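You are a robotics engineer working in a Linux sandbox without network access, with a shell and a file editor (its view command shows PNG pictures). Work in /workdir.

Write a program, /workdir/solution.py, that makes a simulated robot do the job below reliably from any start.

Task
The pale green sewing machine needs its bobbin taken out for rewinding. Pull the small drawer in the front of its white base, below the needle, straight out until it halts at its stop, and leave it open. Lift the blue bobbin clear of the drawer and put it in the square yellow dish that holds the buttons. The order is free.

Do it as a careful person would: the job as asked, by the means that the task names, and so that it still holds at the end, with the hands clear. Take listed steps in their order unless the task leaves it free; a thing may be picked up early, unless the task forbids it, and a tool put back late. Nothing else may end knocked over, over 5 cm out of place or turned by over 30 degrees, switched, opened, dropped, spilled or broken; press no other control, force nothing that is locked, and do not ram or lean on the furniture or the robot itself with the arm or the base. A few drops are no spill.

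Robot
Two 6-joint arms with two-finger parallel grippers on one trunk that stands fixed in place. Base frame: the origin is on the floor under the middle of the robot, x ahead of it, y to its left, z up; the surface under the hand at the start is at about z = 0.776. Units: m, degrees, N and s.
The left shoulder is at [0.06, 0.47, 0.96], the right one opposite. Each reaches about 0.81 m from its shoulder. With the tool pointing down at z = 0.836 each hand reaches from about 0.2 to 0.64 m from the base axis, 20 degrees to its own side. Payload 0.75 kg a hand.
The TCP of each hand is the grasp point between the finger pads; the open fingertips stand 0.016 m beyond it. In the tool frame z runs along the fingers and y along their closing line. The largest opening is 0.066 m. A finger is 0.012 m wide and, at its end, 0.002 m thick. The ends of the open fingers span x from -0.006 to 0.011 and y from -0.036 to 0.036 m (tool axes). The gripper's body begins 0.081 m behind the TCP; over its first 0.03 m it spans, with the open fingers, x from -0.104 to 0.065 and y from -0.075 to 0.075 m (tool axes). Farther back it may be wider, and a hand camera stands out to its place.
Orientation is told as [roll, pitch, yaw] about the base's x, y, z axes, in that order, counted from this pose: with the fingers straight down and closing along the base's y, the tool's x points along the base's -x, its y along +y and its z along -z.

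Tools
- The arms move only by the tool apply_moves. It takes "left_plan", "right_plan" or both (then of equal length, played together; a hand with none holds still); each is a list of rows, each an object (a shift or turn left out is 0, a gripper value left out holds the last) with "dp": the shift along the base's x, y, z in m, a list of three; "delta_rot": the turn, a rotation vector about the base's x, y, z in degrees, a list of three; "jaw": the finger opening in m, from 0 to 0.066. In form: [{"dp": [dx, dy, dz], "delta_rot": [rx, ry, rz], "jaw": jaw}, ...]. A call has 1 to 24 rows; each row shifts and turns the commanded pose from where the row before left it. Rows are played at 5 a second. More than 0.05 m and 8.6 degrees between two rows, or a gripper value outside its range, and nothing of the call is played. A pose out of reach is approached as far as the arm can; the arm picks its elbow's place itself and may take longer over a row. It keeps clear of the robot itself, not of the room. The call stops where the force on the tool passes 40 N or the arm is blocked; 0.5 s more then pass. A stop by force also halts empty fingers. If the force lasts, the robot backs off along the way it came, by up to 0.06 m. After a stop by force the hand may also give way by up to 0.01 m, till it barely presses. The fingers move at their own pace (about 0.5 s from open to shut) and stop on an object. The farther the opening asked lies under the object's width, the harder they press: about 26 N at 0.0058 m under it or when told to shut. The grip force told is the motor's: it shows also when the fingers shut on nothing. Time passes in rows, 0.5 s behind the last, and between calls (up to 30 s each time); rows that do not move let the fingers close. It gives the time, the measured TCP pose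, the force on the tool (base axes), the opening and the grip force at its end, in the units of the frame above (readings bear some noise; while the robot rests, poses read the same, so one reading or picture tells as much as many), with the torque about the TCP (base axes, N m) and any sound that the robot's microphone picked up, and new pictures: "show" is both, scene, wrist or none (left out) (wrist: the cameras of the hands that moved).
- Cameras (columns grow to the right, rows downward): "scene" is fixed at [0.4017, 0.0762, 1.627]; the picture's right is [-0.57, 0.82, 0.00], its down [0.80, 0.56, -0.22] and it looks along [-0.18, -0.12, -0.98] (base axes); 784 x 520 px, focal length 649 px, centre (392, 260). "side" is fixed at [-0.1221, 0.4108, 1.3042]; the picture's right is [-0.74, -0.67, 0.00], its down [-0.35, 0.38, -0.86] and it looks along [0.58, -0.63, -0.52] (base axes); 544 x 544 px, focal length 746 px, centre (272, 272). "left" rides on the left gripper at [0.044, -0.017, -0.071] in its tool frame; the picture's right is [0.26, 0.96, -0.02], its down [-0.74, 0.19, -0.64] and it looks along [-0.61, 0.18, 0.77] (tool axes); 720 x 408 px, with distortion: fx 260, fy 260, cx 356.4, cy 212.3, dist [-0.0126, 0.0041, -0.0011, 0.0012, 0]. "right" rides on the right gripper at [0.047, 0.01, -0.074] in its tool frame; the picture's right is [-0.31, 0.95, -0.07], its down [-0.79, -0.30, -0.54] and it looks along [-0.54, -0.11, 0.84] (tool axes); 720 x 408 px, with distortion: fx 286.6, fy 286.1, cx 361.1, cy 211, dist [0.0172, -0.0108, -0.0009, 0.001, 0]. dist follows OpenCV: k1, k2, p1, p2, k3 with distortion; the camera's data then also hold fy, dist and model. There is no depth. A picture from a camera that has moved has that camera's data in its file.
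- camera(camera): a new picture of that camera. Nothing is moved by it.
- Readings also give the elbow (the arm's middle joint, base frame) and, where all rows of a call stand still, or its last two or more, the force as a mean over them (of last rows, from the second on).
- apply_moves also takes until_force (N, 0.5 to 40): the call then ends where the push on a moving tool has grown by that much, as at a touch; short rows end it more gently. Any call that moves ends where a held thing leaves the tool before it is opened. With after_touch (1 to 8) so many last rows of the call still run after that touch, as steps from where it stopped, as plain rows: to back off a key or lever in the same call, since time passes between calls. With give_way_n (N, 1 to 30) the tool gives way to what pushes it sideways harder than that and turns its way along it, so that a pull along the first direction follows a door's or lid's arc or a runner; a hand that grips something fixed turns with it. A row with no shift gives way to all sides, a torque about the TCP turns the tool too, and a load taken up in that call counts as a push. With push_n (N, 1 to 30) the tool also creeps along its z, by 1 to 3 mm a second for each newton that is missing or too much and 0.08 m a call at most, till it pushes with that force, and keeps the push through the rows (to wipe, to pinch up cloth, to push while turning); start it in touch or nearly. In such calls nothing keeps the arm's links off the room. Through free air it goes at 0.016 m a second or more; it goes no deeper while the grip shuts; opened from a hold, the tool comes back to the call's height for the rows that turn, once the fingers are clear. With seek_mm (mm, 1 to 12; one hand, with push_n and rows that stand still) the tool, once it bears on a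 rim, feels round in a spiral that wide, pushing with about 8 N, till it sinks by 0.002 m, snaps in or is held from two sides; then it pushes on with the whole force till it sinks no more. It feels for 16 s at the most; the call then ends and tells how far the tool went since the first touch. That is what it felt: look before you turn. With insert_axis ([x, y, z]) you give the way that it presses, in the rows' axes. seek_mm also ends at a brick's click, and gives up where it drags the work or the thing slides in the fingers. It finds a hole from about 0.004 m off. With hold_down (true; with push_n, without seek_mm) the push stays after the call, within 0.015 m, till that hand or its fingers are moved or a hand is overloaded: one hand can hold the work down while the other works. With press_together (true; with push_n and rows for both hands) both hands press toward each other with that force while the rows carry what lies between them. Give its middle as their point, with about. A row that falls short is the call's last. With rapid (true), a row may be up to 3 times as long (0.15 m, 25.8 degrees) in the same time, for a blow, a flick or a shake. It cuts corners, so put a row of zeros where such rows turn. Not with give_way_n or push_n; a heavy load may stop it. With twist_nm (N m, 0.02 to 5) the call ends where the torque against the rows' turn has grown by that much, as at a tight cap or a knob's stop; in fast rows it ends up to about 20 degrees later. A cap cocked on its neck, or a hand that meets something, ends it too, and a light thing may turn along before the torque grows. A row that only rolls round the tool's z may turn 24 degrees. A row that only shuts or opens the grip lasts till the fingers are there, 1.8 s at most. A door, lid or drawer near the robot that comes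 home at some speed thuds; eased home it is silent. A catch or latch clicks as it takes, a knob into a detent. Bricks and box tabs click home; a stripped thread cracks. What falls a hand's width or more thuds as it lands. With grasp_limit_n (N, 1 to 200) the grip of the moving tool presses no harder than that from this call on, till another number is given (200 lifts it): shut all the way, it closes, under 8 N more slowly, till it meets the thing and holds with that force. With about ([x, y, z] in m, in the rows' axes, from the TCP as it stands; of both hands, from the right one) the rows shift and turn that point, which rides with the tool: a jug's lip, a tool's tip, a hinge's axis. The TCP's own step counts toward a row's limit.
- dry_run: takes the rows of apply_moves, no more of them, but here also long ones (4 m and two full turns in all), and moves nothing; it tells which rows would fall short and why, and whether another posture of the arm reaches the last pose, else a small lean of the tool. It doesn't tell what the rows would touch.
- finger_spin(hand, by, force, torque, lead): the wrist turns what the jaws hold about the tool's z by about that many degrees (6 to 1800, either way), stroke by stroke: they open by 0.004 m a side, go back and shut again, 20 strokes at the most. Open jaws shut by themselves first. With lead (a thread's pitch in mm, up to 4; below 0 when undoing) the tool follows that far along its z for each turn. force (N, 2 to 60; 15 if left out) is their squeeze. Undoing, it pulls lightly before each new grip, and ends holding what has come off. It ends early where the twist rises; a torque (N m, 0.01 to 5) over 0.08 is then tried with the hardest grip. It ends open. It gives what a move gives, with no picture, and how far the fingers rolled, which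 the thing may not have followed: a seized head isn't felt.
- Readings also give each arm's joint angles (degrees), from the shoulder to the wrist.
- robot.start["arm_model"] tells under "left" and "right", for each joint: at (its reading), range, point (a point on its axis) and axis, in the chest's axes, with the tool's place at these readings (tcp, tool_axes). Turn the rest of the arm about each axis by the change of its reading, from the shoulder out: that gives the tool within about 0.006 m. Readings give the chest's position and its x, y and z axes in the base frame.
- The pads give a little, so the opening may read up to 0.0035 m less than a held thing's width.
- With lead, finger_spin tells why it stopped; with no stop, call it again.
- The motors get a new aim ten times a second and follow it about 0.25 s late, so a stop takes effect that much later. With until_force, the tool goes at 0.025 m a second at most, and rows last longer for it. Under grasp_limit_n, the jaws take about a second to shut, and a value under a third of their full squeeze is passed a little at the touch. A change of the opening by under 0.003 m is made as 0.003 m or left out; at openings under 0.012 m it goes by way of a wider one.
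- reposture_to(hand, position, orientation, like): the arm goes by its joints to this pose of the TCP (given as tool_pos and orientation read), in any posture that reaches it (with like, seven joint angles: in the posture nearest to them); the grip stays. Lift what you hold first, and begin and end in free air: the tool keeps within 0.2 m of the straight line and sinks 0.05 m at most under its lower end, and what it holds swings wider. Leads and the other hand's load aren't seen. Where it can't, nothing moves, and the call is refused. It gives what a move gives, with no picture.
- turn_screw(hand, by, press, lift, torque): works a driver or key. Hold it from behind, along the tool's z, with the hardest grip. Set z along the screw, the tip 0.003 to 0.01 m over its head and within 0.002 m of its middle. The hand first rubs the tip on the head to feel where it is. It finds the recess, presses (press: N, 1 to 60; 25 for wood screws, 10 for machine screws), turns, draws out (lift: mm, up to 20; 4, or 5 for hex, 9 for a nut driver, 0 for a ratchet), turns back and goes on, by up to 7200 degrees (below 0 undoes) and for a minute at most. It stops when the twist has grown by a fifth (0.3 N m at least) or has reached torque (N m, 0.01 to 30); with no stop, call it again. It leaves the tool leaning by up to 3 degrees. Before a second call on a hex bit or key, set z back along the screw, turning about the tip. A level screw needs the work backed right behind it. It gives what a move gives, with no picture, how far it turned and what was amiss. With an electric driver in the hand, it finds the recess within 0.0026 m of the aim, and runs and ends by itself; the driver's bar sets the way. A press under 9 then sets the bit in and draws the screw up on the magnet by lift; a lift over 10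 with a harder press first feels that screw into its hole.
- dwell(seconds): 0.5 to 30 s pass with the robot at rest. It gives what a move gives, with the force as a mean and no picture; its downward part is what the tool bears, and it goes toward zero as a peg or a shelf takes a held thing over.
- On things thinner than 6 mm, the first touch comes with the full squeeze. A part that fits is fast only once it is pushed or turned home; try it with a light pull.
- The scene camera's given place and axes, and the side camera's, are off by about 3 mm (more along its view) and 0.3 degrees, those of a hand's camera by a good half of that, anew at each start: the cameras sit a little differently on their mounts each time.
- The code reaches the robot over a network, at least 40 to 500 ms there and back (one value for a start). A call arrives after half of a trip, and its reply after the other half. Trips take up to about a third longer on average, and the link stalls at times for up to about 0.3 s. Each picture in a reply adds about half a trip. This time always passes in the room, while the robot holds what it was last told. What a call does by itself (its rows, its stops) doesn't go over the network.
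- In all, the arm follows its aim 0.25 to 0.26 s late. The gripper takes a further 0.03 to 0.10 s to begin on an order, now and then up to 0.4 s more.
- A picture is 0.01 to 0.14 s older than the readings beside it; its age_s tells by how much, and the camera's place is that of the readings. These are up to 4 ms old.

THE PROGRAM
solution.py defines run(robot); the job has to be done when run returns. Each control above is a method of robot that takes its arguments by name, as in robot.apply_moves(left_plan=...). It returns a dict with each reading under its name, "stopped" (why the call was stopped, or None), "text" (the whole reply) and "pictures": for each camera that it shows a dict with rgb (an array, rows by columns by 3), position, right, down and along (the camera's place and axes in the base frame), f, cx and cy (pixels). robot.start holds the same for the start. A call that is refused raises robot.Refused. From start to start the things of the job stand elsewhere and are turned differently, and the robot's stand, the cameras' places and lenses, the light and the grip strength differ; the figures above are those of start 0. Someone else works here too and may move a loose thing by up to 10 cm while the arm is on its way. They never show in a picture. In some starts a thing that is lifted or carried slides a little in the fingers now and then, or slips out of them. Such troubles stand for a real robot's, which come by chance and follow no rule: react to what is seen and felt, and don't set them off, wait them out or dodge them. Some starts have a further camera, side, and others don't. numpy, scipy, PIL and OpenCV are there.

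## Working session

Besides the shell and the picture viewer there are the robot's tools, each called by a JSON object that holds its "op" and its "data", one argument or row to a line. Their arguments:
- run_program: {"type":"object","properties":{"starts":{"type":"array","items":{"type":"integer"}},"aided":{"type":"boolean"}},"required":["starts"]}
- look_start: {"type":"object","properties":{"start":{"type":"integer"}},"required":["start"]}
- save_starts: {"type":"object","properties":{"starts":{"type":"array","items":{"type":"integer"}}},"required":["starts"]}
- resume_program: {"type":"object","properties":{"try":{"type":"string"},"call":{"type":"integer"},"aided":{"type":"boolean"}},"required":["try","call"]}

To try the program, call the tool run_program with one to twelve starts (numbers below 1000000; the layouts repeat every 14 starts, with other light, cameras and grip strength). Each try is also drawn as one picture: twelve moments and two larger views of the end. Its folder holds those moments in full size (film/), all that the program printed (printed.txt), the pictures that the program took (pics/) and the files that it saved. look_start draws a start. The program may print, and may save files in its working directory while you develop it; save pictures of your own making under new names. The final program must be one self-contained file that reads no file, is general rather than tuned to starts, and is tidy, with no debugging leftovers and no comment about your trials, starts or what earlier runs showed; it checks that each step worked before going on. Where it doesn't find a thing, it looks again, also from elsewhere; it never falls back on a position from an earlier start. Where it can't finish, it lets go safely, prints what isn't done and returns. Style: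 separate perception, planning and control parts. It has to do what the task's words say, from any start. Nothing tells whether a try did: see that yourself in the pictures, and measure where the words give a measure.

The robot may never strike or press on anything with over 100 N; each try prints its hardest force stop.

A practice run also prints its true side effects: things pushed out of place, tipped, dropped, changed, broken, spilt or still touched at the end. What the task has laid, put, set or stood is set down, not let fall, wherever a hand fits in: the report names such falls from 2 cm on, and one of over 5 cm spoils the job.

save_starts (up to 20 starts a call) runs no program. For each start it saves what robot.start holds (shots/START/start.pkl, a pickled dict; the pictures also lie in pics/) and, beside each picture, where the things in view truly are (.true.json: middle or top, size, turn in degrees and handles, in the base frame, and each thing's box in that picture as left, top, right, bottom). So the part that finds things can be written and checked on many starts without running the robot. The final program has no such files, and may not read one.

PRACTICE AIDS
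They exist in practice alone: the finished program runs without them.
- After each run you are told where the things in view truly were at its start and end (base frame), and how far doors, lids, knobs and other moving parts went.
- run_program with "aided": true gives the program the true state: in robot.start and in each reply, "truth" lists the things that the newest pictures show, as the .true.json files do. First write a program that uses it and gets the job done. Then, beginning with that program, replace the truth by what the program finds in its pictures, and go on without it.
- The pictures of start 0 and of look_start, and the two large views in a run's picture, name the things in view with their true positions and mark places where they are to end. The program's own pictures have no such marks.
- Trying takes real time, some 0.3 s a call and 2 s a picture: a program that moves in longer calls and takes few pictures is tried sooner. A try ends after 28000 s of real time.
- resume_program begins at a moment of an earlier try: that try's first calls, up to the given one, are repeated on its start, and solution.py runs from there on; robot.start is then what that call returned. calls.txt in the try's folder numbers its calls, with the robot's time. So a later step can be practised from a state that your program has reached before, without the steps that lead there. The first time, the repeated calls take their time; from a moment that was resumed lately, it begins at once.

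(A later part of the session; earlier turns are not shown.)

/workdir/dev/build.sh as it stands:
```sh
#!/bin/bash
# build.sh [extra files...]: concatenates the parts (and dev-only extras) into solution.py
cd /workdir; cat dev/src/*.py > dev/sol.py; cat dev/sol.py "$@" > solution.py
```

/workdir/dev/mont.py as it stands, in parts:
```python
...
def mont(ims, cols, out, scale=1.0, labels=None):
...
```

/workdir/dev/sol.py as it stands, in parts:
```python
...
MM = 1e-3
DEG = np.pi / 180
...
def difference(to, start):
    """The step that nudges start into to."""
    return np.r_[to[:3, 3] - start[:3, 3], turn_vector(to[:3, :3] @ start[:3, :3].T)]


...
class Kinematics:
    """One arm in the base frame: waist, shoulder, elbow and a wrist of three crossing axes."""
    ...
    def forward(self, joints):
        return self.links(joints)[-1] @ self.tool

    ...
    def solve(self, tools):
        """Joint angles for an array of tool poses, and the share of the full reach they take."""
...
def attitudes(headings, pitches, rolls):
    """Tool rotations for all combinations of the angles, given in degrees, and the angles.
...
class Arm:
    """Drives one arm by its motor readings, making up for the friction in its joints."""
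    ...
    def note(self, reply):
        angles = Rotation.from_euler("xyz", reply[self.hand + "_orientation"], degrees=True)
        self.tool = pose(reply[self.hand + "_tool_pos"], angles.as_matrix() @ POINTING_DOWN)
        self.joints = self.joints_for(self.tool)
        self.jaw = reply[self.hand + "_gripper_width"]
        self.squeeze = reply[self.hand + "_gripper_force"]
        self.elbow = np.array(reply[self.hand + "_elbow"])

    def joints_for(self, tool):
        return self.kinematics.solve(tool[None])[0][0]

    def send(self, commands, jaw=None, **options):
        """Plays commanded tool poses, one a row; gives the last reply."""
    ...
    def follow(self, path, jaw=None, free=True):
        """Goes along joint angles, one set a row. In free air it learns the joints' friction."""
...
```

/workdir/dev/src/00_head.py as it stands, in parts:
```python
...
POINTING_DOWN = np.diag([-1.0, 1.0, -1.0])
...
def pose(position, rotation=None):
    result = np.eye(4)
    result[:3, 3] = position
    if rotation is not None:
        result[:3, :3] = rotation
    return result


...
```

```bash
cd /workdir/dev; cat job_data.py; cat fr2.py; cat tr.py; cat ed.py; cat mont.py; cat zoom.py; cat t_loc.py
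```

```text
import pickle
def run(robot):
    np.set_printoptions(suppress=True,precision=1,linewidth=200)
    S=robot.start; LOG=[]; MOV=[]
    try: work(robot,S,LOG,MOV)
    finally: pickle.dump((LOG,MOV,{k:v for k,v in S.items() if k!='pictures'}),open('data.pkl','wb'))
def work(robot,S,LOG,MOV):
    M=locate_machine([View(S['pictures'][c],camera_pose(S['pictures'][c])) for c in('scene','side')])
    arms={h:Arm(robot,h) for h in('left','right')}
    h='left' if M[1,3]>0.07 else 'right'; A=arms[h]; B=arms['right' if h=='left' else 'left']
    mount,_=calibrate_mount(S['pictures'][h],inverse(A.tool)@camera_pose(S['pictures'][h]),A.jaw)
    W=pose(A.kinematics.wrist_in_tool); st={'c':np.zeros(6),'e':0.}
    def raw(A,T,step=0.02,jaw=None,free=True):
        q1=A.joints_for(T); n=int(max(np.linalg.norm(T[:3,3]-A.tool[:3,3])/step,np.abs(q1-A.joints).max()/(4*DEG)))+1
        t=np.linspace(0,1,n+1)[1:]; Ts=np.array([pose(A.tool[:3,3]*(1-k)+T[:3,3]*k,A.kinematics.forward(A.joints*(1-k)+q1*k)[:3,:3]) for k in t])
        Q,s=A.kinematics.solve(Ts); q0=A.joints; A.follow(Q,jaw,free)
        MOV.append(dict(hand=A.hand,q0=q0,goal=Q[-1],q=A.joints,cmd=A.joints_for(A.command),free=free,step=step))
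        return difference(A.tool,T)[:3]/MM
    def toread(T):
        X=M@T@W; return pose(X[:3,3]-st['c'][:3],turn(-st['c'][3:])@X[:3,:3])@inverse(W)
    def go(T,**k):
        e=raw(A,toread(T),**k); print('  go',T[:3,3]/MM,'err',e)
    def look(tag,spread):
        p=robot.camera(camera=h); tr=p.get('truth'); p=p['pictures'][h]
        T=inverse(M)@nudged(A.tool@W,st['c'])@inverse(W); v=View(p,T@mount)
        for side in(-1,1):
            v.mask_out(finger_points(side,A.jaw,*grid(mm(0,62),[0,1],[0,1]).T),mount); v.mask_out(np.vstack([finger_knuckle(side,A.jaw),finger_points(side,A.jaw,*grid(mm(62,72),[0,1],[0,1]).T)]),mount)
        e=register(v,st['e'],spread)
        LOG.append(dict(tag=tag,pic=p,exp=T@mount,frame=v.frame,free=v.free>0.99,e=e,e0=st['e'],mount=mount,read=A.tool,q=A.joints,M=M,hand=h,truth=tr,jaw=A.jaw,spread=spread))
        if e is not None: st['c']=difference(M@v.frame@inverse(mount)@W,A.tool@W); st['e']=e
        print(tag,'q %.2f'%v.quality,e and round(e*1000,1),'jump',difference(v.frame@inverse(mount),T)/([MM]*3+[DEG]*3))
        return e
    raw(B,pose([0.3,0.47 if B.hand=='left' else -0.47,1.06],POINTING_DOWN))
    def at(hd,pi,ro,p): return placed(attitudes([hd],[pi],[ro])[0],TIP,mm(*p))[0]
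    def ok(T):
        q,s=A.kinematics.solve(toread(T)[None]); return s[0]<0.97 and A.kinematics.within_limits(q,10*DEG)[0]
    pi,ro=next((pi,ro) for pi,ro in [(30,0),(40,0),(45,0),(45,5),(45,10),(50,10)] if ok(at(0,pi,ro,(-10,0,18))))
    go(at(0,pi,ro,(-70,0,150))); go(at(0,pi,ro,(-70,0,80)))
    if look('far',(15*MM,4*DEG,1*MM)) is None: return
    go(at(0,pi,ro,(-25,0,40))); look('hover',(4*MM,1.5*DEG,1*MM))
    G=at(0,pi,ro,(-11,0,18)); go(G,step=0.006,jaw=0.064); go(G); look('in',(4*MM,1.5*DEG,1*MM)); go(G)
    A.set_jaw(0); print('jaw',A.jaw,A.squeeze); T0=A.tool; pull=-M[:3,0]
    r0=A.robot.apply_moves
    for d in (20,40,52):
        e=raw(A,shifted(T0,pull*d*MM),step=0.005,free=False); print('pull',d,e,A.jaw)
    for k in range(3):
        r=A.send([shifted(A.command,pull*3*MM)]*2); print('moved %.1f'%((A.tool-T0)[:3,3]@pull*1000),r[h+'_ft_force'],A.jaw)
    st['e']=0.055; look('held',(4*MM,1.5*DEG,4*MM))
    A.slacken(); A.set_jaw(JAW_OPEN)
    go(at(0,pi,ro,(-85,0,70))); look('open',(4*MM,1.5*DEG,2*MM))
    boxes=MACHINE+FITTINGS+drawer_boxes(.055)
    for hd in (0,45,90,-45,-90):
        R,ang=attitudes([hd],range(-30,41,5),range(-25,26,5)); Ts=placed(R,TIP,mm(-45,0,75))
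        good=[ok(T) and ok(shifted(T,mm(18,0,-35))) for T in Ts]&(gap_to(boxes,pose(mm(18,0,-35))@Ts,body_cloud(mount))>0.012)&(gap_to(boxes,pose(mm(18,0,0))@Ts,body_cloud(mount))>0.012)&(gap_to(boxes,pose(mm(18,0,-35))@Ts,finger_cloud(.026))>0.004)
        if not good.any(): continue
        i=np.where(good,np.abs(ang[:,1])+2*np.abs(ang[:,2]),1e9).argmin(); T=Ts[i]; print(ang[i])
        go(shifted(T,mm(-50,0,15)),jaw=JAW_OPEN); go(T); look('top%d'%hd,(6*MM,2.5*DEG,1*MM))
        go(shifted(T,mm(18,0,0)),jaw=0.026); go(shifted(T,mm(18,0,-35)),step=0.006); look('low%d'%hd,(3*MM,1*DEG,0.5*MM))
        go(shifted(T,mm(18,0,0))); go(shifted(T,mm(-50,0,15)))
import sys,pickle,numpy as np
np.set_printoptions(suppress=True,precision=2,linewidth=220,formatter={'float':lambda v:'%6.2f'%v})
L,MOV,S=pickle.load(open(sys.argv[1]+'/data.pkl','rb'))
for m in MOV[1:34]:
    d=np.degrees
    print('F' if m['free'] else ' ','s' if m['step']<.01 else ' ',' '.join('%6.1f'%v for v in d(m['goal']-m['q0'])),'lag',d(m['cmd']-m['q']),'err',d(m['q']-m['goal'])[:5])
import json,pickle,glob,numpy as np,sys
def truth(s):
    T={}
    for f in glob.glob(f'/workdir/shots/{s}/pics/*.true.json'):
        for t in json.load(open(f))['things']:
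            n=t['name']+('_top' if 'top' in t else '')
            if n=='sewing button': T.setdefault(n,{})[tuple(t['centre'])]=t
            else: T[n]=t
    return T
def start(s): return pickle.load(open(f'/workdir/shots/{s}/start.pkl','rb'))
if __name__=='__main__':
  for s in map(int,sys.argv[1:]):
    T=truth(s); d=start(s)
    D=T.get('sewing machine bobbin drawer',{}); B=T.get('fitted bobbin',{}); S=T.get('button saucer',{}); M=T['sewing machine']
    print(s,list(d['pictures']),'M',M['centre'],M['size'],M['yaw'],M['foot_top_z'])
    print('   D',D.get('centre'),D.get('handles'),D.get('axis'),D.get('now'),D.get('shut_open'),'B',B.get('centre'),B.get('size'),B.get('tilt'))
    print('   S',S.get('centre'),S.get('size'),S.get('yaw'),'L',d['left_tool_pos'],'R',d['right_tool_pos'], 'scene',d['pictures']['scene']['position'], len(T['sewing button']))
    print('   ',[k for k in T if not k.startswith('sewing')])
REF={'sewing machine':(0.095,-0.1243),'sewing machine bobbin drawer':(0.018,0),'sewing machine start button':(0.037,-0.2443),'sewing machine power switch':(0.030,-0.2993),'sewing machine bobbin winder':(0.107,-0.2593),'sewing machine needle bar':(0.089,0),'sewing machine hand wheel':(0.101,-0.3433),'sewing machine presser foot':(0.110,0.0427)}
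def frame(T):
    n=[k for k in REF if k in T]; A=np.array([REF[k] for k in n]); B=np.array([T[k]['centre'][:2] for k in n])
    a=(A-A.mean(0))@[1,1j]; b=(B-B.mean(0))@[1,1j]; th=np.angle((b*a.conj()).sum())
    M=np.eye(4); M[:2,:2]=[[np.cos(th),-np.sin(th)],[np.sin(th),np.cos(th)]]; M[:2,3]=B.mean(0)-M[:2,:2]@A.mean(0); M[2,3]=T['sewing machine']['foot_top_z'][0]
    return M
def rep(f,a,b,n=1):
    f='/workdir/dev/src/'+f; s=open(f).read(); assert s.count(a)>=1,('missing',a[:60]); assert n==0 or s.count(a)==n,('count',s.count(a),a[:60]); open(f,'w').write(s.replace(a,b))
def between(f,a,b,new):
    f='/workdir/dev/src/'+f; s=open(f).read(); i=s.index(a); j=s.index(b,i+1) if b else len(s); open(f,'w').write(s[:i]+new+s[j:])
import cv2, numpy as np, sys
def mont(ims, cols, out, scale=1.0, labels=None):
    ims=[cv2.resize(i,None,fx=scale,fy=scale,interpolation=cv2.INTER_AREA if scale<1 else cv2.INTER_CUBIC) if scale!=1 else i.copy() for i in ims]
    h=max(i.shape[0] for i in ims); w=max(i.shape[1] for i in ims)
    rows=(len(ims)+cols-1)//cols
    M=np.zeros((rows*h,cols*w,3),np.uint8)
    for k,i in enumerate(ims):
        if labels: cv2.putText(i,str(labels[k]),(4,16),0,0.55,(0,255,255),2)
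        M[k//cols*h:k//cols*h+i.shape[0],k%cols*w:k%cols*w+i.shape[1]]=i
    cv2.imwrite(out,M)
if __name__=='__main__':
    out,cols,scale=sys.argv[1],int(sys.argv[2]),float(sys.argv[3])
    fs=sys.argv[4:]
    mont([cv2.imread(f) for f in fs],cols,out,scale,[f.replace('/pics/','/').replace('shots/','').replace('tries/','')[-30:] for f in fs])
import cv2,numpy as np,sys
sys.path.insert(0,'/workdir/dev')
from mont import mont
def zoom(im,x0,y0,w,h,k,grid=20,gamma=0.75):
    if isinstance(im,str): im=cv2.imread(im)
    M=np.array([[k,0,-k*x0],[0,k,-k*y0]],float)
    z=cv2.warpAffine(im,M,(int(w*k),int(h*k)),flags=cv2.INTER_CUBIC)
    z=(255*(z/255.)**gamma).astype(np.uint8)
    if grid:
        for x in range((x0//grid+1)*grid,x0+w,grid):
            cv2.putText(z,str(x),(int((x-x0)*k)-12,12),0,0.4,(0,255,255),1)
            for y in range((y0//grid+1)*grid,y0+h,grid): cv2.circle(z,(int((x-x0)*k),int((y-y0)*k)),1,(0,0,255),-1)
        for y in range((y0//grid+1)*grid,y0+h,grid): cv2.putText(z,str(y),(0,int((y-y0)*k)+4),0,0.4,(0,255,255),1)
    return z
import sys,time; sys.path.insert(0,'/workdir/dev')
from tr import truth,start,frame; from sol import *
np.set_printoptions(suppress=True,precision=1,linewidth=200)
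E={}
for s in range(60):
    d=start(s);M=frame(truth(s))
    for cs in (('scene',),('scene','side')):
        t=time.time(); F=locate_machine([View(d['pictures'][c],camera_pose(d['pictures'][c])) for c in cs])
        if F is None: print(s,cs,'none'); continue
        e=difference(F,M)[[0,1,2,5]]/[MM,MM,MM,DEG]; E.setdefault(cs,[]).append(e)
        if np.abs(e[:3]).max()>11 or abs(e[3])>1.2: print(s,cs,e)
for k,v in E.items(): print(k,np.mean(v,0),np.std(v,0),np.abs(v).max(0))
print(time.time()-t)
```

```bash
cd /workdir; ls runs; ls runs/006_start0 runs/006_start0/pics; python3 - <<'E'
import pickle,sys,cv2
sys.path.insert(0,'dev')
from mont import mont
L,MOV,S=pickle.load(open('runs/006_start0/data.pkl','rb'))
print([ (l['tag'],l['e']) for l in L])
mont([cv2.cvtColor(l['pic']['rgb'],cv2.COLOR_RGB2BGR) for l in L],3,'dev/a.png',0.8,[l['tag'] for l in L])
print(S.keys())
E
```

```text
002_start0
003_start0
006_start0
006_start1
006_start3
runs/006_start0:
calls.txt
data.pkl
film
film.png
pics
printed.txt
solution.py

runs/006_start0/pics:
000_left.json
000_left.png
000_right.json
000_right.png
000_scene.json
000_scene.png
000_side.json
000_side.png
005_left.json
005_left.png
008_left.json
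008_left.png
012_left.json
012_left.png
023_left.json
023_left.png
028_left.json
028_left.png
032_left.json
032_left.png
035_left.json
035_left.png
042_left.json
042_left.png
045_left.json
045_left.png
052_left.json
052_left.png
056_left.json
056_left.png
063_left.json
063_left.png
067_left.json
067_left.png
074_left.json
074_left.png
078_left.json
078_left.png
[('far', np.float64(0.0002108726348971734)), ('hover', np.float64(0.00021057055951053267)), ('in', np.float64(0.0002961234317020562)), ('held', np.float64(0.05509055878248259)), ('open', np.float64(0.05498566652063693)), ('top0', np.float64(0.05450917971972248)), ('low0', np.float64(0.0546167594798487)), ('top45', np.float64(0.054296491777925185)), ('low45', np.float64(0.05449702845661993)), ('top90', np.float64(0.054757466415145103)), ('low90', None), ('top-45', np.float64(0.054741668516768725)), ('low-45', np.float64(0.055213516045177456)), ('top-90', np.float64(0.05510782738034001)), ('low-90', None)]
dict_keys(['stopped', 'text', 'time', 'left_tool_pos', 'left_orientation', 'left_ft_force', 'left_moment', 'left_gripper_width', 'left_gripper_force', 'left_joint angles', 'left_elbow', 'right_tool_pos', 'right_orientation', 'right_ft_force', 'right_moment', 'right_gripper_width', 'right_gripper_force', 'right_joint angles', 'right_elbow', 'chest position', 'chest axes', 'truth', 'arm_model'])
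```

View /workdir/dev/a.png

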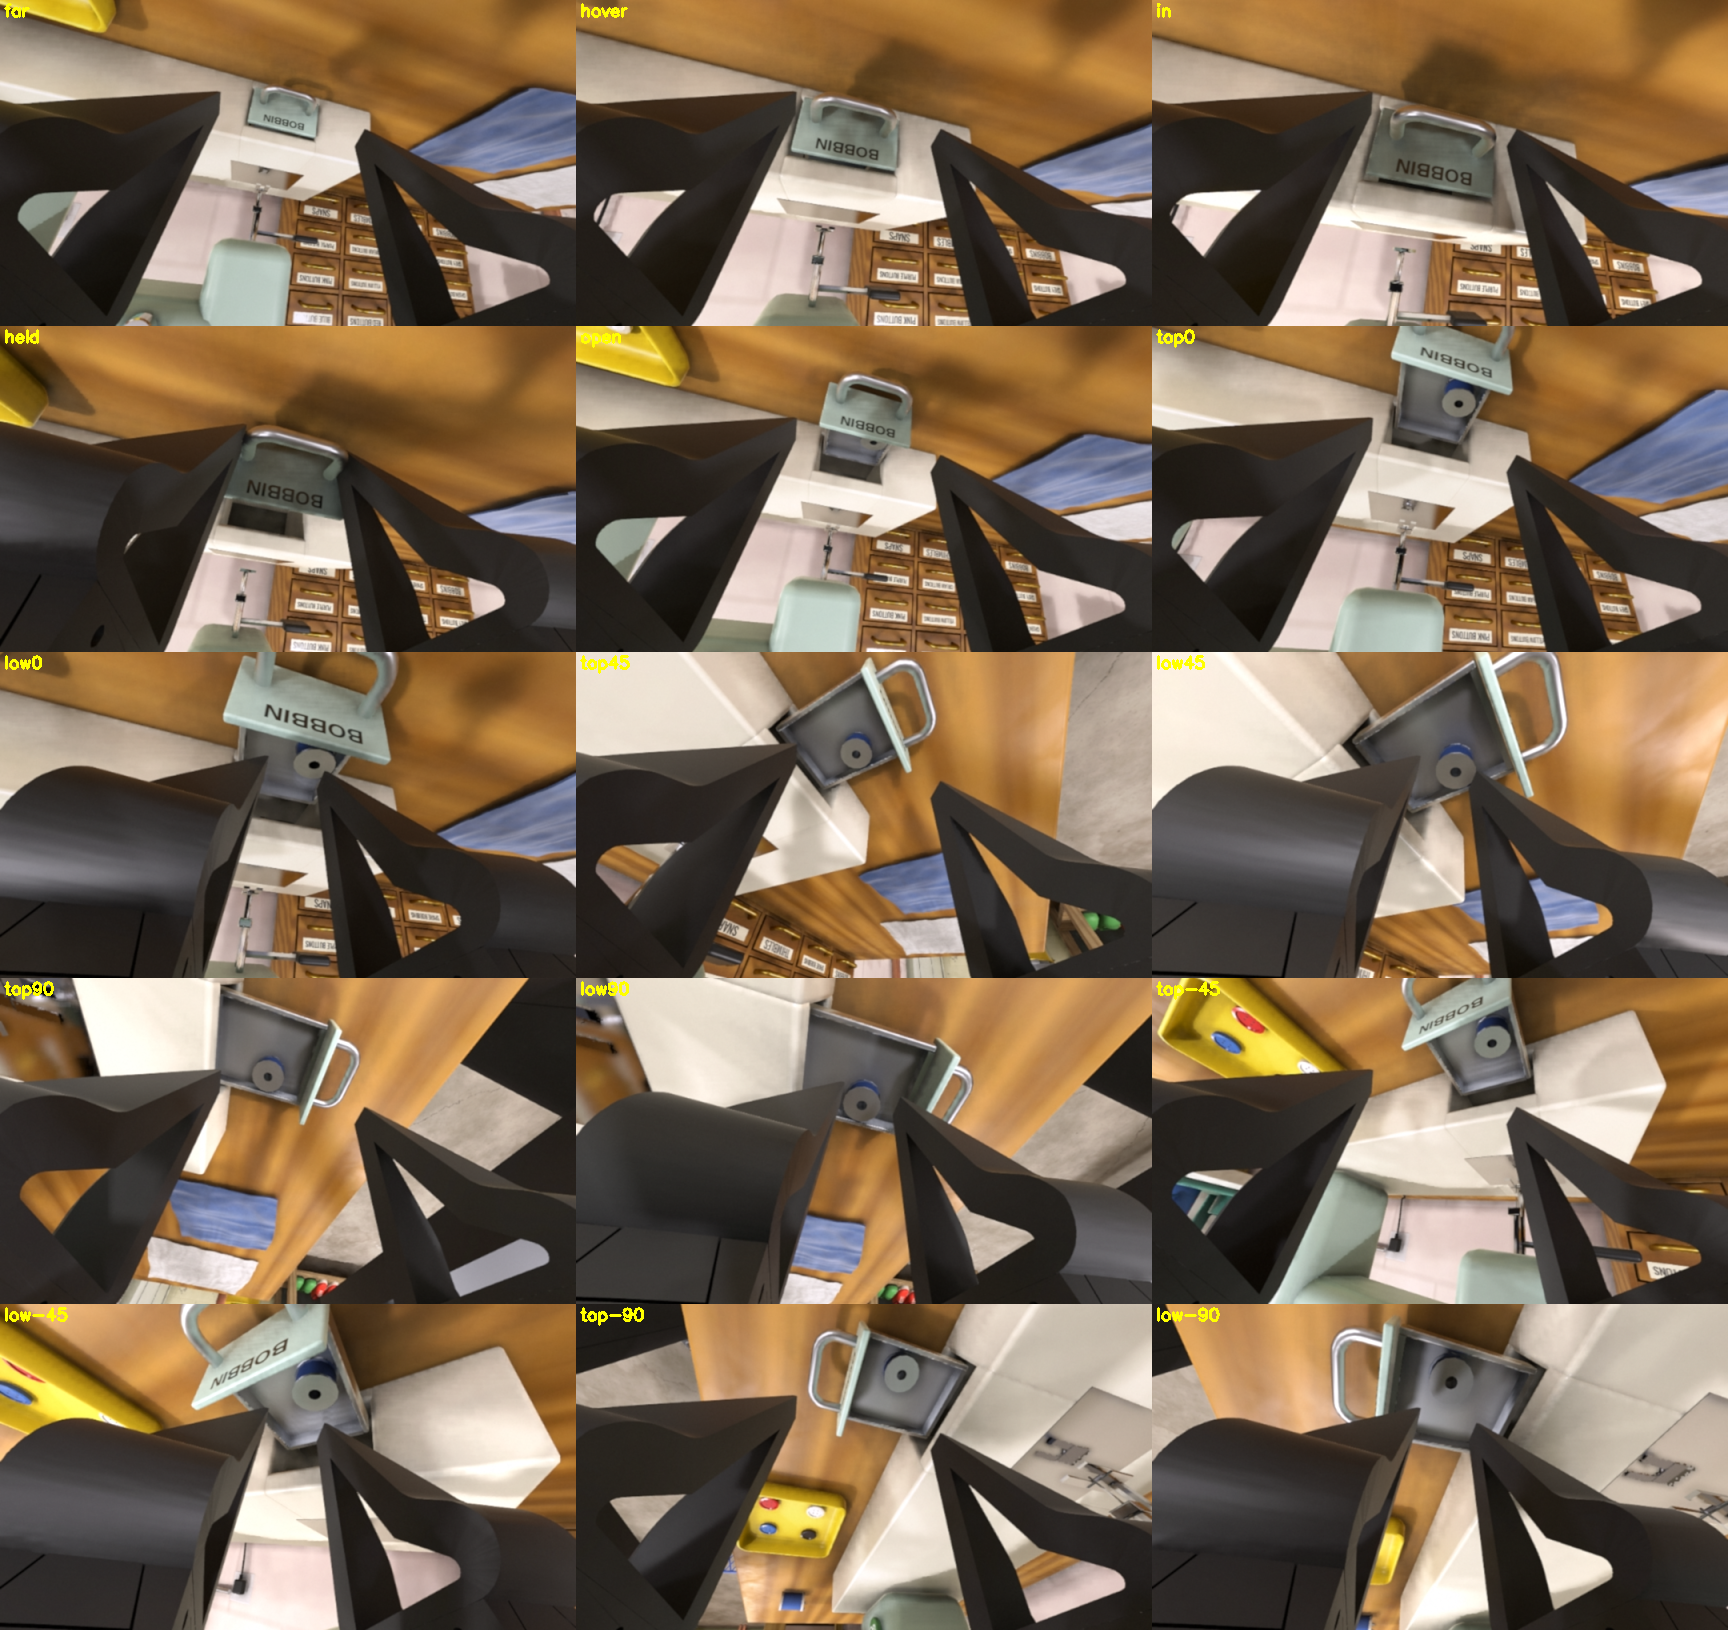

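View /workdir/start0/pics/000_scene.png

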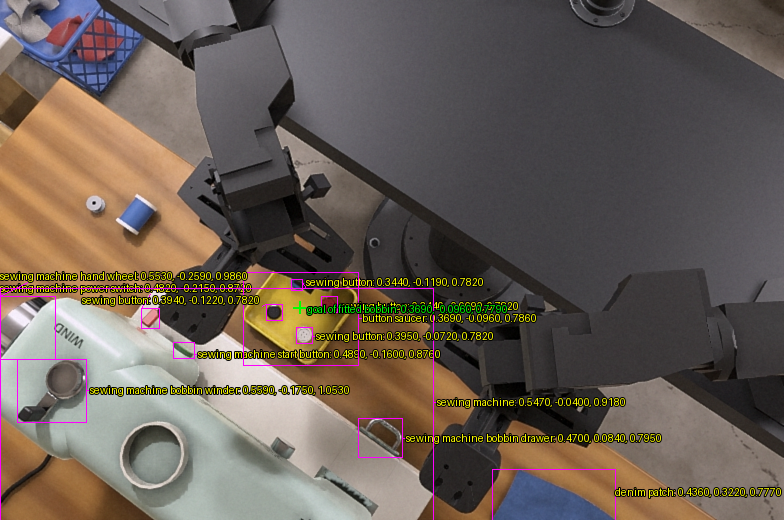

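```bash
cd /workdir; cat > dev/fr3.py <<'E'
import sys,pickle,numpy as np
sys.path.insert(0,'dev')
from sol import *
np.set_printoptions(suppress=True,precision=2,linewidth=220,formatter={'float':lambda v:'%5.1f'%v})
L,MOV,S=pickle.load(open(sys.argv[1]+'/data.pkl','rb'))
K=Kinematics(S,MOV[1]['hand'])
for m in MOV[1:]:
    d=np.degrees
    C=K.forward(m['cmd']);T=K.forward(m['q']);G=K.forward(m['goal'])
    e=difference(C,T)
    print('F' if m['free'] else ' ',' '.join('%5.0f'%v for v in d(m['q'])),'|',' '.join('%5.1f'%v for v in d(m['goal']-m['q0'])),'lag',d(m['cmd']-m['q']),'cart',e[:3]/MM,e[3:]/DEG,'err %.1f'%(np.linalg.norm(difference(T,G)[:3])/MM))
E
python3 dev/fr3.py runs/006_start0; sed -n 1,12p runs/006_start0/calls.txt | cut -c1-250; python3 -c "
import pickle;print(pickle.load(open('/workdir/runs/006_start0/data.pkl','rb'))[2]['text'][:1500])"
```

```text
F    61    20    91   -31    57    75 |   9.8   7.7   8.9 -31.2 -28.7  24.3 lag [  0.3   1.1  -0.3  -0.2   0.3   0.6] cart [ -1.1  -1.5  -7.2] [  0.7   0.2   0.2] err 2.8
F    61    26    96   -36    48    84 |   0.1   6.1   4.5  -4.6  -8.7   8.0 lag [ -0.3   1.1  -0.6   0.4  -0.1  -0.5] cart [  1.5  -0.2  -7.3] [  0.5   0.6   0.0] err 2.5
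F    55    34    92   -35    44    78 |  -6.2   7.7  -5.5   1.8  -4.3  -5.8 lag [ -0.2   1.2  -1.7   0.5   0.5  -0.4] cart [  4.2  -3.9  -2.2] [ -0.1   0.1   0.4] err 8.5
F    53    38    90   -36    41    79 |  -1.4   3.6  -3.0  -0.8  -2.1   0.1 lag [ -0.3   1.1  -1.7   0.4   0.4  -0.4] cart [  5.1  -2.9  -2.0] [ -0.1   0.0   0.4] err 5.1
F    53    38    89   -36    41    79 |  -0.1  -0.0  -0.7   0.3   0.1  -0.2 lag [ -0.3  -0.5  -1.7   0.6   0.5  -0.5] cart [  7.0  -6.0  12.1] [ -1.4  -0.8   0.4] err 2.1
F    53    38    89   -36    41    79 |  -0.0   0.1  -0.6   0.1   0.5   0.0 lag [ -0.2   1.2  -1.8   0.5   0.9  -0.4] cart [  4.5  -1.9  -2.5] [  0.3   0.1   0.6] err 0.7
     55    36    93   -37    41    82 |   2.0  -1.8   3.4  -1.4  -0.4   3.5 lag [  0.2  -0.8  -0.6   0.2   0.6  -0.3] cart [  1.1  -4.3   9.7] [ -0.6  -0.6  -0.1] err 1.0
     58    34    96   -39    40    86 |   2.1  -1.5   2.9  -1.3  -0.0   3.2 lag [  0.2  -0.7  -0.8   0.5   0.7  -0.6] cart [  1.4  -4.5   9.6] [ -0.5  -0.4  -0.1] err 1.6
     59    33    98   -40    40    89 |   1.2  -0.7   1.3  -0.5   0.2   1.5 lag [  0.1  -0.6  -1.0   0.9   1.2  -1.2] cart [  1.6  -3.7   9.3] [ -0.2  -0.2   0.1] err 1.7
F    62    26    98   -36    47    84 |   2.3  -7.0  -0.0   5.5   7.4  -5.8 lag [  0.2  -1.1  -1.4   0.4   1.0  -0.1] cart [  2.2  -7.1  16.2] [ -1.6  -0.8   0.4] err 2.1
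F    61    24    96   -26    52    76 |  -1.0  -2.7  -2.2   9.2   4.8  -8.6 lag [ -0.4  -1.2  -1.3   0.5   0.8  -0.3] cart [  5.0  -3.2  15.5] [ -1.5  -0.6   0.6] err 1.9
F    55    29    89   -25    51    70 |  -5.6   5.6  -6.3   1.1  -1.4  -6.0 lag [ -0.2   1.1  -1.5   0.5   0.6  -0.3] cart [  3.7  -2.8  -2.2] [ -0.0   0.3   0.4] err 1.1
F    53    31    86   -24    51    67 |  -1.7   1.8  -3.4   1.3   0.5  -3.0 lag [ -0.2   1.0  -1.5   0.3   1.0  -0.4] cart [  3.4  -1.3  -1.6] [  0.4   0.3   0.3] err 1.3
F    54    34    88   -26    46    70 |   0.1   3.3   1.5  -2.1  -4.3   2.7 lag [  0.0   1.2  -1.1   0.1   0.6  -0.2] cart [  1.4  -1.4  -5.3] [  0.6   0.3   0.1] err 5.3
F    53    32    86   -24    51    67 |  -0.3  -3.4  -2.1   1.4   4.3  -2.7 lag [ -0.3  -1.6  -1.2   0.2   0.7  -0.3] cart [  5.9  -3.5  20.6] [ -1.6  -1.3   0.3] err 3.2
F    61    23    95   -26    52    75 |   7.2  -8.0  10.1  -2.1   0.5   8.6 lag [  0.1  -1.3  -0.2  -0.2   0.4   0.4] cart [  0.8  -1.2  12.0] [ -1.0  -0.8   0.3] err 4.8
F    54    28    85    -6    65   102 |  -7.1   4.1  -9.8  20.9  11.8  25.9 lag [ -0.7   0.7  -0.6   1.2  -0.3  -0.7] cart [  3.6  -1.4  -3.2] [ -0.8   0.8   0.4] err 0.7
F    49    34    77    -5    65    97 |  -5.1   6.5  -8.2   1.4   0.8  -5.8 lag [ -0.6   1.0  -1.4   1.0   0.3  -0.8] cart [  4.6  -1.9  -1.9] [ -0.6   0.7   0.2] err 2.1
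F    48    37    72    -4    67    94 |  -1.6   2.8  -5.3   1.1   2.1  -2.7 lag [ -0.7   0.8  -1.0   1.1   0.1  -1.2] cart [  4.5  -0.5  -2.0] [ -0.7   0.6  -0.1] err 1.0
F    47    40    74    -4    62    94 |  -0.1   2.6   2.3  -0.0  -5.0  -0.2 lag [ -0.5   1.0  -0.9   0.8   0.3  -0.8] cart [  2.7   0.7  -5.0] [ -0.1   0.8   0.1] err 3.7
F    48    38    72    -3    67    94 |   0.1  -2.5  -2.8   0.6   4.7  -0.0 lag [ -0.1  -1.9  -1.1   0.9   0.4  -0.7] cart [  3.3  -6.2  22.9] [ -2.4  -1.1  -0.2] err 5.6
F    54    28    84    -5    64   101 |   5.8  -9.8  13.2  -0.7  -3.3   6.7 lag [ -0.1  -1.7  -0.1   0.7  -0.1  -0.4] cart [  0.7  -2.9  14.9] [ -1.9  -0.6  -0.0] err 3.1
F    53    29    83    -3    67   145 |  -0.9   0.3  -0.1   2.7   0.9  43.4 lag [ -0.8   0.1   0.2   1.4  -1.3  -0.9] cart [  3.6  -1.3  -2.0] [ -1.5   0.4   0.3] err 1.4
F    48    36    74    -2    68   140 |  -4.7   6.2  -8.1   0.7   0.4  -5.3 lag [ -0.8   0.2  -0.1   1.5  -1.1  -1.4] cart [  4.6  -1.1  -1.5] [ -1.6   0.4  -0.1] err 1.8
F    47    38    71    -2    69   138 |  -1.6   1.6  -3.0   0.4   0.6  -2.2 lag [ -0.7   0.0  -0.0   1.5  -0.9  -1.4] cart [  3.0  -1.1  -0.2] [ -1.5   0.4  -0.3] err 2.7
F    47    40    73    -2    65   138 |   0.1   2.2   2.7   0.1  -5.0  -0.1 lag [ -0.3   0.5   0.0   1.5  -0.9  -1.3] cart [ -0.1  -2.1  -5.1] [ -1.1   0.8  -0.4] err 5.4
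F    47    38    71    -2    68   137 |  -0.3  -2.4  -1.9   0.1   3.9  -0.1 lag [ -0.7  -2.0  -0.6   1.5  -0.7  -1.2] cart [  7.3  -4.8  21.2] [ -3.3  -1.3   0.0] err 4.9
F    53    28    83    -3    66   144 |   6.1  -9.7  13.1  -0.4  -3.8   6.5 lag [ -0.3  -2.3   1.1   1.4  -1.9  -0.9] cart [  0.3  -4.3  13.8] [ -3.2  -0.8  -0.2] err 2.8
F    52    16   106     1    32     7 |  -0.3 -10.9  22.3   0.4 -33.7 -133.7 lag [  0.2  -1.0  -0.2  -2.2  -0.4   2.0] cart [  4.4  -1.4  10.3] [ -0.7  -1.8   0.5] err 6.1
F    47    23    99     5    32    -0 |  -4.4   7.7  -8.1   0.4   1.4  -4.9 lag [ -0.0   1.2  -1.2  -1.7   0.1   1.2] cart [  5.7  -1.3  -4.1] [  0.7  -0.5   0.2] err 4.2
F    45    26    95     5    34    -2 |  -1.3   2.6  -3.9  -2.4   2.0  -0.5 lag [  0.2   0.9  -1.0  -2.1  -0.3   1.8] cart [  5.1  -1.6  -2.8] [  0.6  -0.9   0.4] err 1.7
F    45    29    98     6    29    -5 |   0.5   3.7   1.5  -2.7  -5.3   1.5 lag [  0.6   1.3  -0.6  -3.1  -0.3   2.9] cart [  0.6  -1.5  -8.1] [  1.3  -0.6   0.1] err 2.4
F    45    26    95     4    34    -3 |   0.7  -3.2  -2.4  -3.6   5.8   3.8 lag [  0.7  -1.4  -0.7  -2.0  -0.2   2.1] cart [  3.0  -6.1  17.2] [ -1.0  -2.2   0.2] err 3.3
F    52    17   105    -2    33     8 |   7.4  -8.4  11.0  -7.2  -2.1  13.2 lag [  0.5  -1.1   0.3  -1.9  -0.9   2.0] cart [  1.0  -2.4   8.7] [ -0.9  -1.6   0.3] err 7.0
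F    53    30    82    -2    66   -36 |   0.6  11.9 -22.3  -0.7  32.7 -44.2 lag [  0.6   0.6  -0.2  -1.6  -1.0   0.7] cart [  2.2  -3.4  -3.5] [  0.3  -1.5  -0.5] err 1.8
F    48    36    73     0    68   -40 |  -4.4   6.5  -8.7   0.1   1.2  -4.4 lag [  0.1   0.4   0.1  -1.3  -1.5   0.5] cart [  4.9  -1.2  -4.0] [  0.0  -1.6  -0.0] err 7.5
F    47    39    68    -1    70   -43 |  -1.4   2.7  -5.0  -1.7   2.1  -2.3 lag [  0.3   0.3   0.1  -1.4  -1.4   0.8] cart [  4.1  -1.6  -2.9] [  0.2  -1.6   0.0] err 2.7
F    47    42    69    -0    67   -43 |   0.2   2.4   2.4   0.0  -5.0   0.3 lag [  0.6   0.2   1.1  -1.4  -2.1   1.3] cart [  0.3  -1.3  -6.6] [  0.2  -1.5   0.1] err 4.0
F    47    40    68    -1    70   -43 |  -0.0  -2.9  -1.2  -0.8   3.4   0.1 lag [  0.4  -2.2   0.2  -1.8  -1.5   1.2] cart [  6.9  -4.3  19.8] [ -1.5  -3.6   0.3] err 8.4
F    53    30    82    -2    66   -37 |   5.9 -10.6  14.2  -0.6  -4.4   6.3 lag [  0.6  -2.0   0.8  -1.5  -1.6   1.2] cart [  2.3  -3.3  13.2] [ -1.5  -2.8   0.0] err 0.9
1 5.4 s apply_moves
2 8.2 s apply_moves
3 10.2 s apply_moves
4 10.5 s camera
5 12.7 s apply_moves
6 12.9 s camera
7 15.3 s apply_moves
8 16.6 s apply_moves
9 16.9 s camera
10 18.5 s apply_moves
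11 20.1 s apply_moves
12 22.3 s apply_moves
time: 0.0
left_tool_pos: [0.3252, 0.1421, 1.0164]
left_orientation: [0.5, 0.4, 0.0]
left_ft_force: [-0.9, 0.4, -0.5]
left_moment: [-0.02, 0.06, 0.01]
left_gripper_width: 0.0659
left_gripper_force: 0.1
left_joint angles: [51.0, 12.8, 0.0, 81.6, 0.0, 86.2, 51.0]
left_elbow: [0.138, 0.3728, 1.2388]
right_tool_pos: [0.3383, -0.1024, 1.0147]
right_orientation: [-0.5, 0.5, 0.0]
right_ft_force: [0.7, 2.3, 1.6]
right_moment: [-0.04, 0.07, 0.02]
right_gripper_width: 0.0659
right_gripper_force: 0.1
right_joint angles: [52.8, 21.1, 0.0, 69.6, 0.1, 90.0, 52.7]
right_elbow: [0.1591, -0.3401, 1.2181]
chest position: [0.0001, 0.0001, 0.96]
chest axes: [[1.0, 0.0, 0.0], [0.0, 1.0, 0.0], [0.0, 0.0, 1.0]]
```

```bash
cd /workdir; cat > dev/job_t1.py <<'E'

import pickle
def run(robot):
    np.set_printoptions(suppress=True,precision=2,linewidth=200)
    S=robot.start; MOV=[]
    A=Arm(robot,'left')
    r=robot.dry_run(left_plan=[{'dp':[0,0,0]}]); print(r['text'][:600], list(r))
    r=robot.dry_run(left_plan=[{'dp':[1,0,0]}]); print(r['text'][:600])
    q=A.joints_for(pose([0.3,0.3,1.0],POINTING_DOWN))
    r=robot.reposture_to(hand='left',position=[0.3,0.3,1.0],orientation=[0,0,0],like=np.degrees(np.insert(q,2,0)).tolist()); print(r['text'][:300])
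    A.note(r); print(np.degrees(q-A.joints)); A.command=pose([0.3,0.3,1.0],POINTING_DOWN)
    A.send([A.command]*3); print(np.degrees(q-A.joints))
    rng=np.random.default_rng(0)
    def raw(T,step):
        q1=A.joints_for(T); n=int(max(np.linalg.norm(T[:3,3]-A.tool[:3,3])/step,np.abs(q1-A.joints).max()/(3*DEG)))+2
        t=np.sin(np.linspace(0,1,n+1)[1:]*np.pi/2); Ts=np.array([pose(A.tool[:3,3]*(1-k)+T[:3,3]*k,A.kinematics.forward(A.joints*(1-k)+q1*k)[:3,:3]) for k in t])
        Q,s=A.kinematics.solve(Ts); q0=A.joints; c0=A.joints_for(A.command); A.follow(Q,None,True)
        MOV.append(dict(hand=A.hand,q0=q0,c0=c0,goal=Q[-1],dirn=Q[-1]-Q[max(len(Q)-3,0)],q=A.joints,cmd=A.joints_for(A.command),free=True,step=step))
    for hd,pi,p in [(0,0,(0.3,0.3,0.9)),(0,30,(0.36,0.1,0.87)),(70,10,(0.36,0.1,0.87)),(-60,10,(0.36,0.05,0.87)),(0,10,(0.36,0.0,0.87))]:
        R=attitudes([hd],[pi],[0])[0][0]; raw(pose(p,R),0.02)
        for k in range(16):
            s=[15,15,5,2][k%4]*MM
            raw(pose((np.array(p) if k%4<2 else A.tool[:3,3])+rng.uniform(-s,s,3),R),0.005)
    pickle.dump(([],[MOV[0]]+MOV,{k:v for k,v in S.items() if k!='pictures'}),open('data.pkl','wb'))
E
dev/build.sh dev/job_t1.py
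```

```text
(no output)
```

{"op": "run_program", "data": {
  "starts": [0],
  "aided": true
}}

```text
start 0: the program ran to its end; ended at 192 s after 91 calls; force stops 0; side effects: none; picture: runs/007_start0/film.png
truly, at the start (base frame, m): sewing machine bobbin drawer middle [0.47, 0.084, 0.795], slid to 0.0 (shut 0.0, open 0.055); fitted bobbin middle [0.478, 0.096, 0.796], turned 30.0 degrees; button saucer top [0.369, -0.096, 0.779], turned 180.0 degrees; sewing machine start button middle [0.489, -0.16, 0.876], slid to -0.0 (shut 0.0, open 0.003); sewing machine power switch middle [0.482, -0.215, 0.872], turned to -0.0 degrees (shut 0.0, open 36.0); sewing machine bobbin winder middle [0.559, -0.175, 1.053], slid to 0.0 (shut 0.0, open 0.02); sewing button middle [0.344, -0.119, 0.782], turned 180.0 degrees; button saucer middle [0.369, -0.096, 0.786], turned 180.0 degrees; sewing button middle [0.344, -0.069, 0.782], turned 180.0 degrees; sewing button middle [0.394, -0.122, 0.782], turned 180.0 degrees; sewing machine middle [0.547, -0.04, 0.918], turned -90.0 degrees; sewing button middle [0.395, -0.072, 0.782], turned 180.0 degrees; sewing machine needle bar middle [0.541, 0.084, 0.893], slid to -0.0 (shut 0.0, open 0.012); sewing machine hand wheel middle [0.553, -0.259, 0.986], turned to 0.0 degrees (shut 0.0, open 360.0); sewing machine presser foot middle [0.562, 0.127, 0.892], slid to 0.0 (shut 0.0, open 0.012); denim patch middle [0.436, 0.322, 0.777], its own corners [[0.515, 0.258, 0.778], [0.498, 0.395, 0.777], [0.361, 0.383, 0.777], [0.378, 0.247, 0.778]], 100% lying open
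truly, at the end (base frame, m): sewing machine bobbin drawer middle [0.47, 0.084, 0.795], slid to 0.0 (shut 0.0, open 0.055); fitted bobbin middle [0.478, 0.096, 0.796], turned 30.0 degrees; button saucer top [0.369, -0.096, 0.779], turned 180.0 degrees; sewing button middle [0.344, -0.069, 0.782], turned 180.0 degrees; sewing button middle [0.395, -0.072, 0.782], turned 180.0 degrees; button saucer middle [0.369, -0.096, 0.786], turned 180.0 degrees; sewing button middle [0.344, -0.119, 0.782], turned 180.0 degrees; sewing button middle [0.394, -0.122, 0.782], turned 180.0 degrees; sewing machine needle bar middle [0.541, 0.084, 0.893], slid to -0.0 (shut 0.0, open 0.012); sewing machine start button middle [0.489, -0.16, 0.876], slid to -0.0 (shut 0.0, open 0.003); sewing machine middle [0.547, -0.04, 0.918], turned -90.0 degrees; sewing machine power switch middle [0.482, -0.215, 0.872], turned to -0.0 degrees (shut 0.0, open 36.0); sewing machine bobbin winder middle [0.559, -0.175, 1.053], slid to 0.0 (shut 0.0, open 0.02); sewing machine presser foot middle [0.562, 0.127, 0.892], slid to 0.0 (shut 0.0, open 0.012); sewing machine hand wheel middle [0.553, -0.259, 0.986], turned to 0.0 degrees (shut 0.0, open 360.0); thread spool middle [0.393, -0.351, 0.791], turned 90.0 degrees
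truly, parts that move: sewing machine bobbin drawer slides from 0 (shut) to 55 (open) mm: 0 at the start, 0 to 0 on the way, 0 at the end; sewing machine start button slides from 0 (shut) to 3 (open) mm: -0 at the start, -0 to -0 on the way, -0 at the end; sewing machine power switch turns from 0 (shut) to 36 (open) degrees: -0 at the start, -0 to -0 on the way, -0 at the end; sewing machine bobbin winder slides from 0 (shut) to 20 (open) mm: 0 at the start, 0 to 0 on the way, 0 at the end; sewing machine needle bar slides from 0 (shut) to 12 (open) mm: -0 at the start, -0 to -0 on the way, -0 at the end; sewing machine hand wheel turns from 0 (shut) to 360 (open) degrees: 0 at the start, 0 to 0 on the way, 0 at the end; sewing machine presser foot slides from 0 (shut) to 12 (open) mm: 0 at the start, 0 to 0 on the way, 0 at the end
every row is in reach ['stopped', 'text', 'every row is in reach', 'truth', 'pictures']
left hand would fall short: row 1 (row 1: the arm is stretched; short by 0.827 m and 0.0 degrees; no clear posture reaches the last pose from here)
time: 2.0
left_tool_pos: [0.2999, 0.2983, 0.9923]
left_orientation: [1.0, 1.5, -0.1]
left_ft_force: [10.6, -8.7, 2.9]
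left_moment: [0.18, 0.31, 0.04]
left_gripper_width: 0.0659
left_gripper_force: 0.1
left_joint angles: [35.6, -9.2, 0.0, 113.4, 0.0, 77.6, 35.4]
left_elbow: [0.0691, 0.4641, 1.266]
ri
[-0.24 -1.69  0.19 -0.06 -0.3  -0.12]
[-0.16 -1.59  0.07 -0.05 -0.28 -0.03]
```

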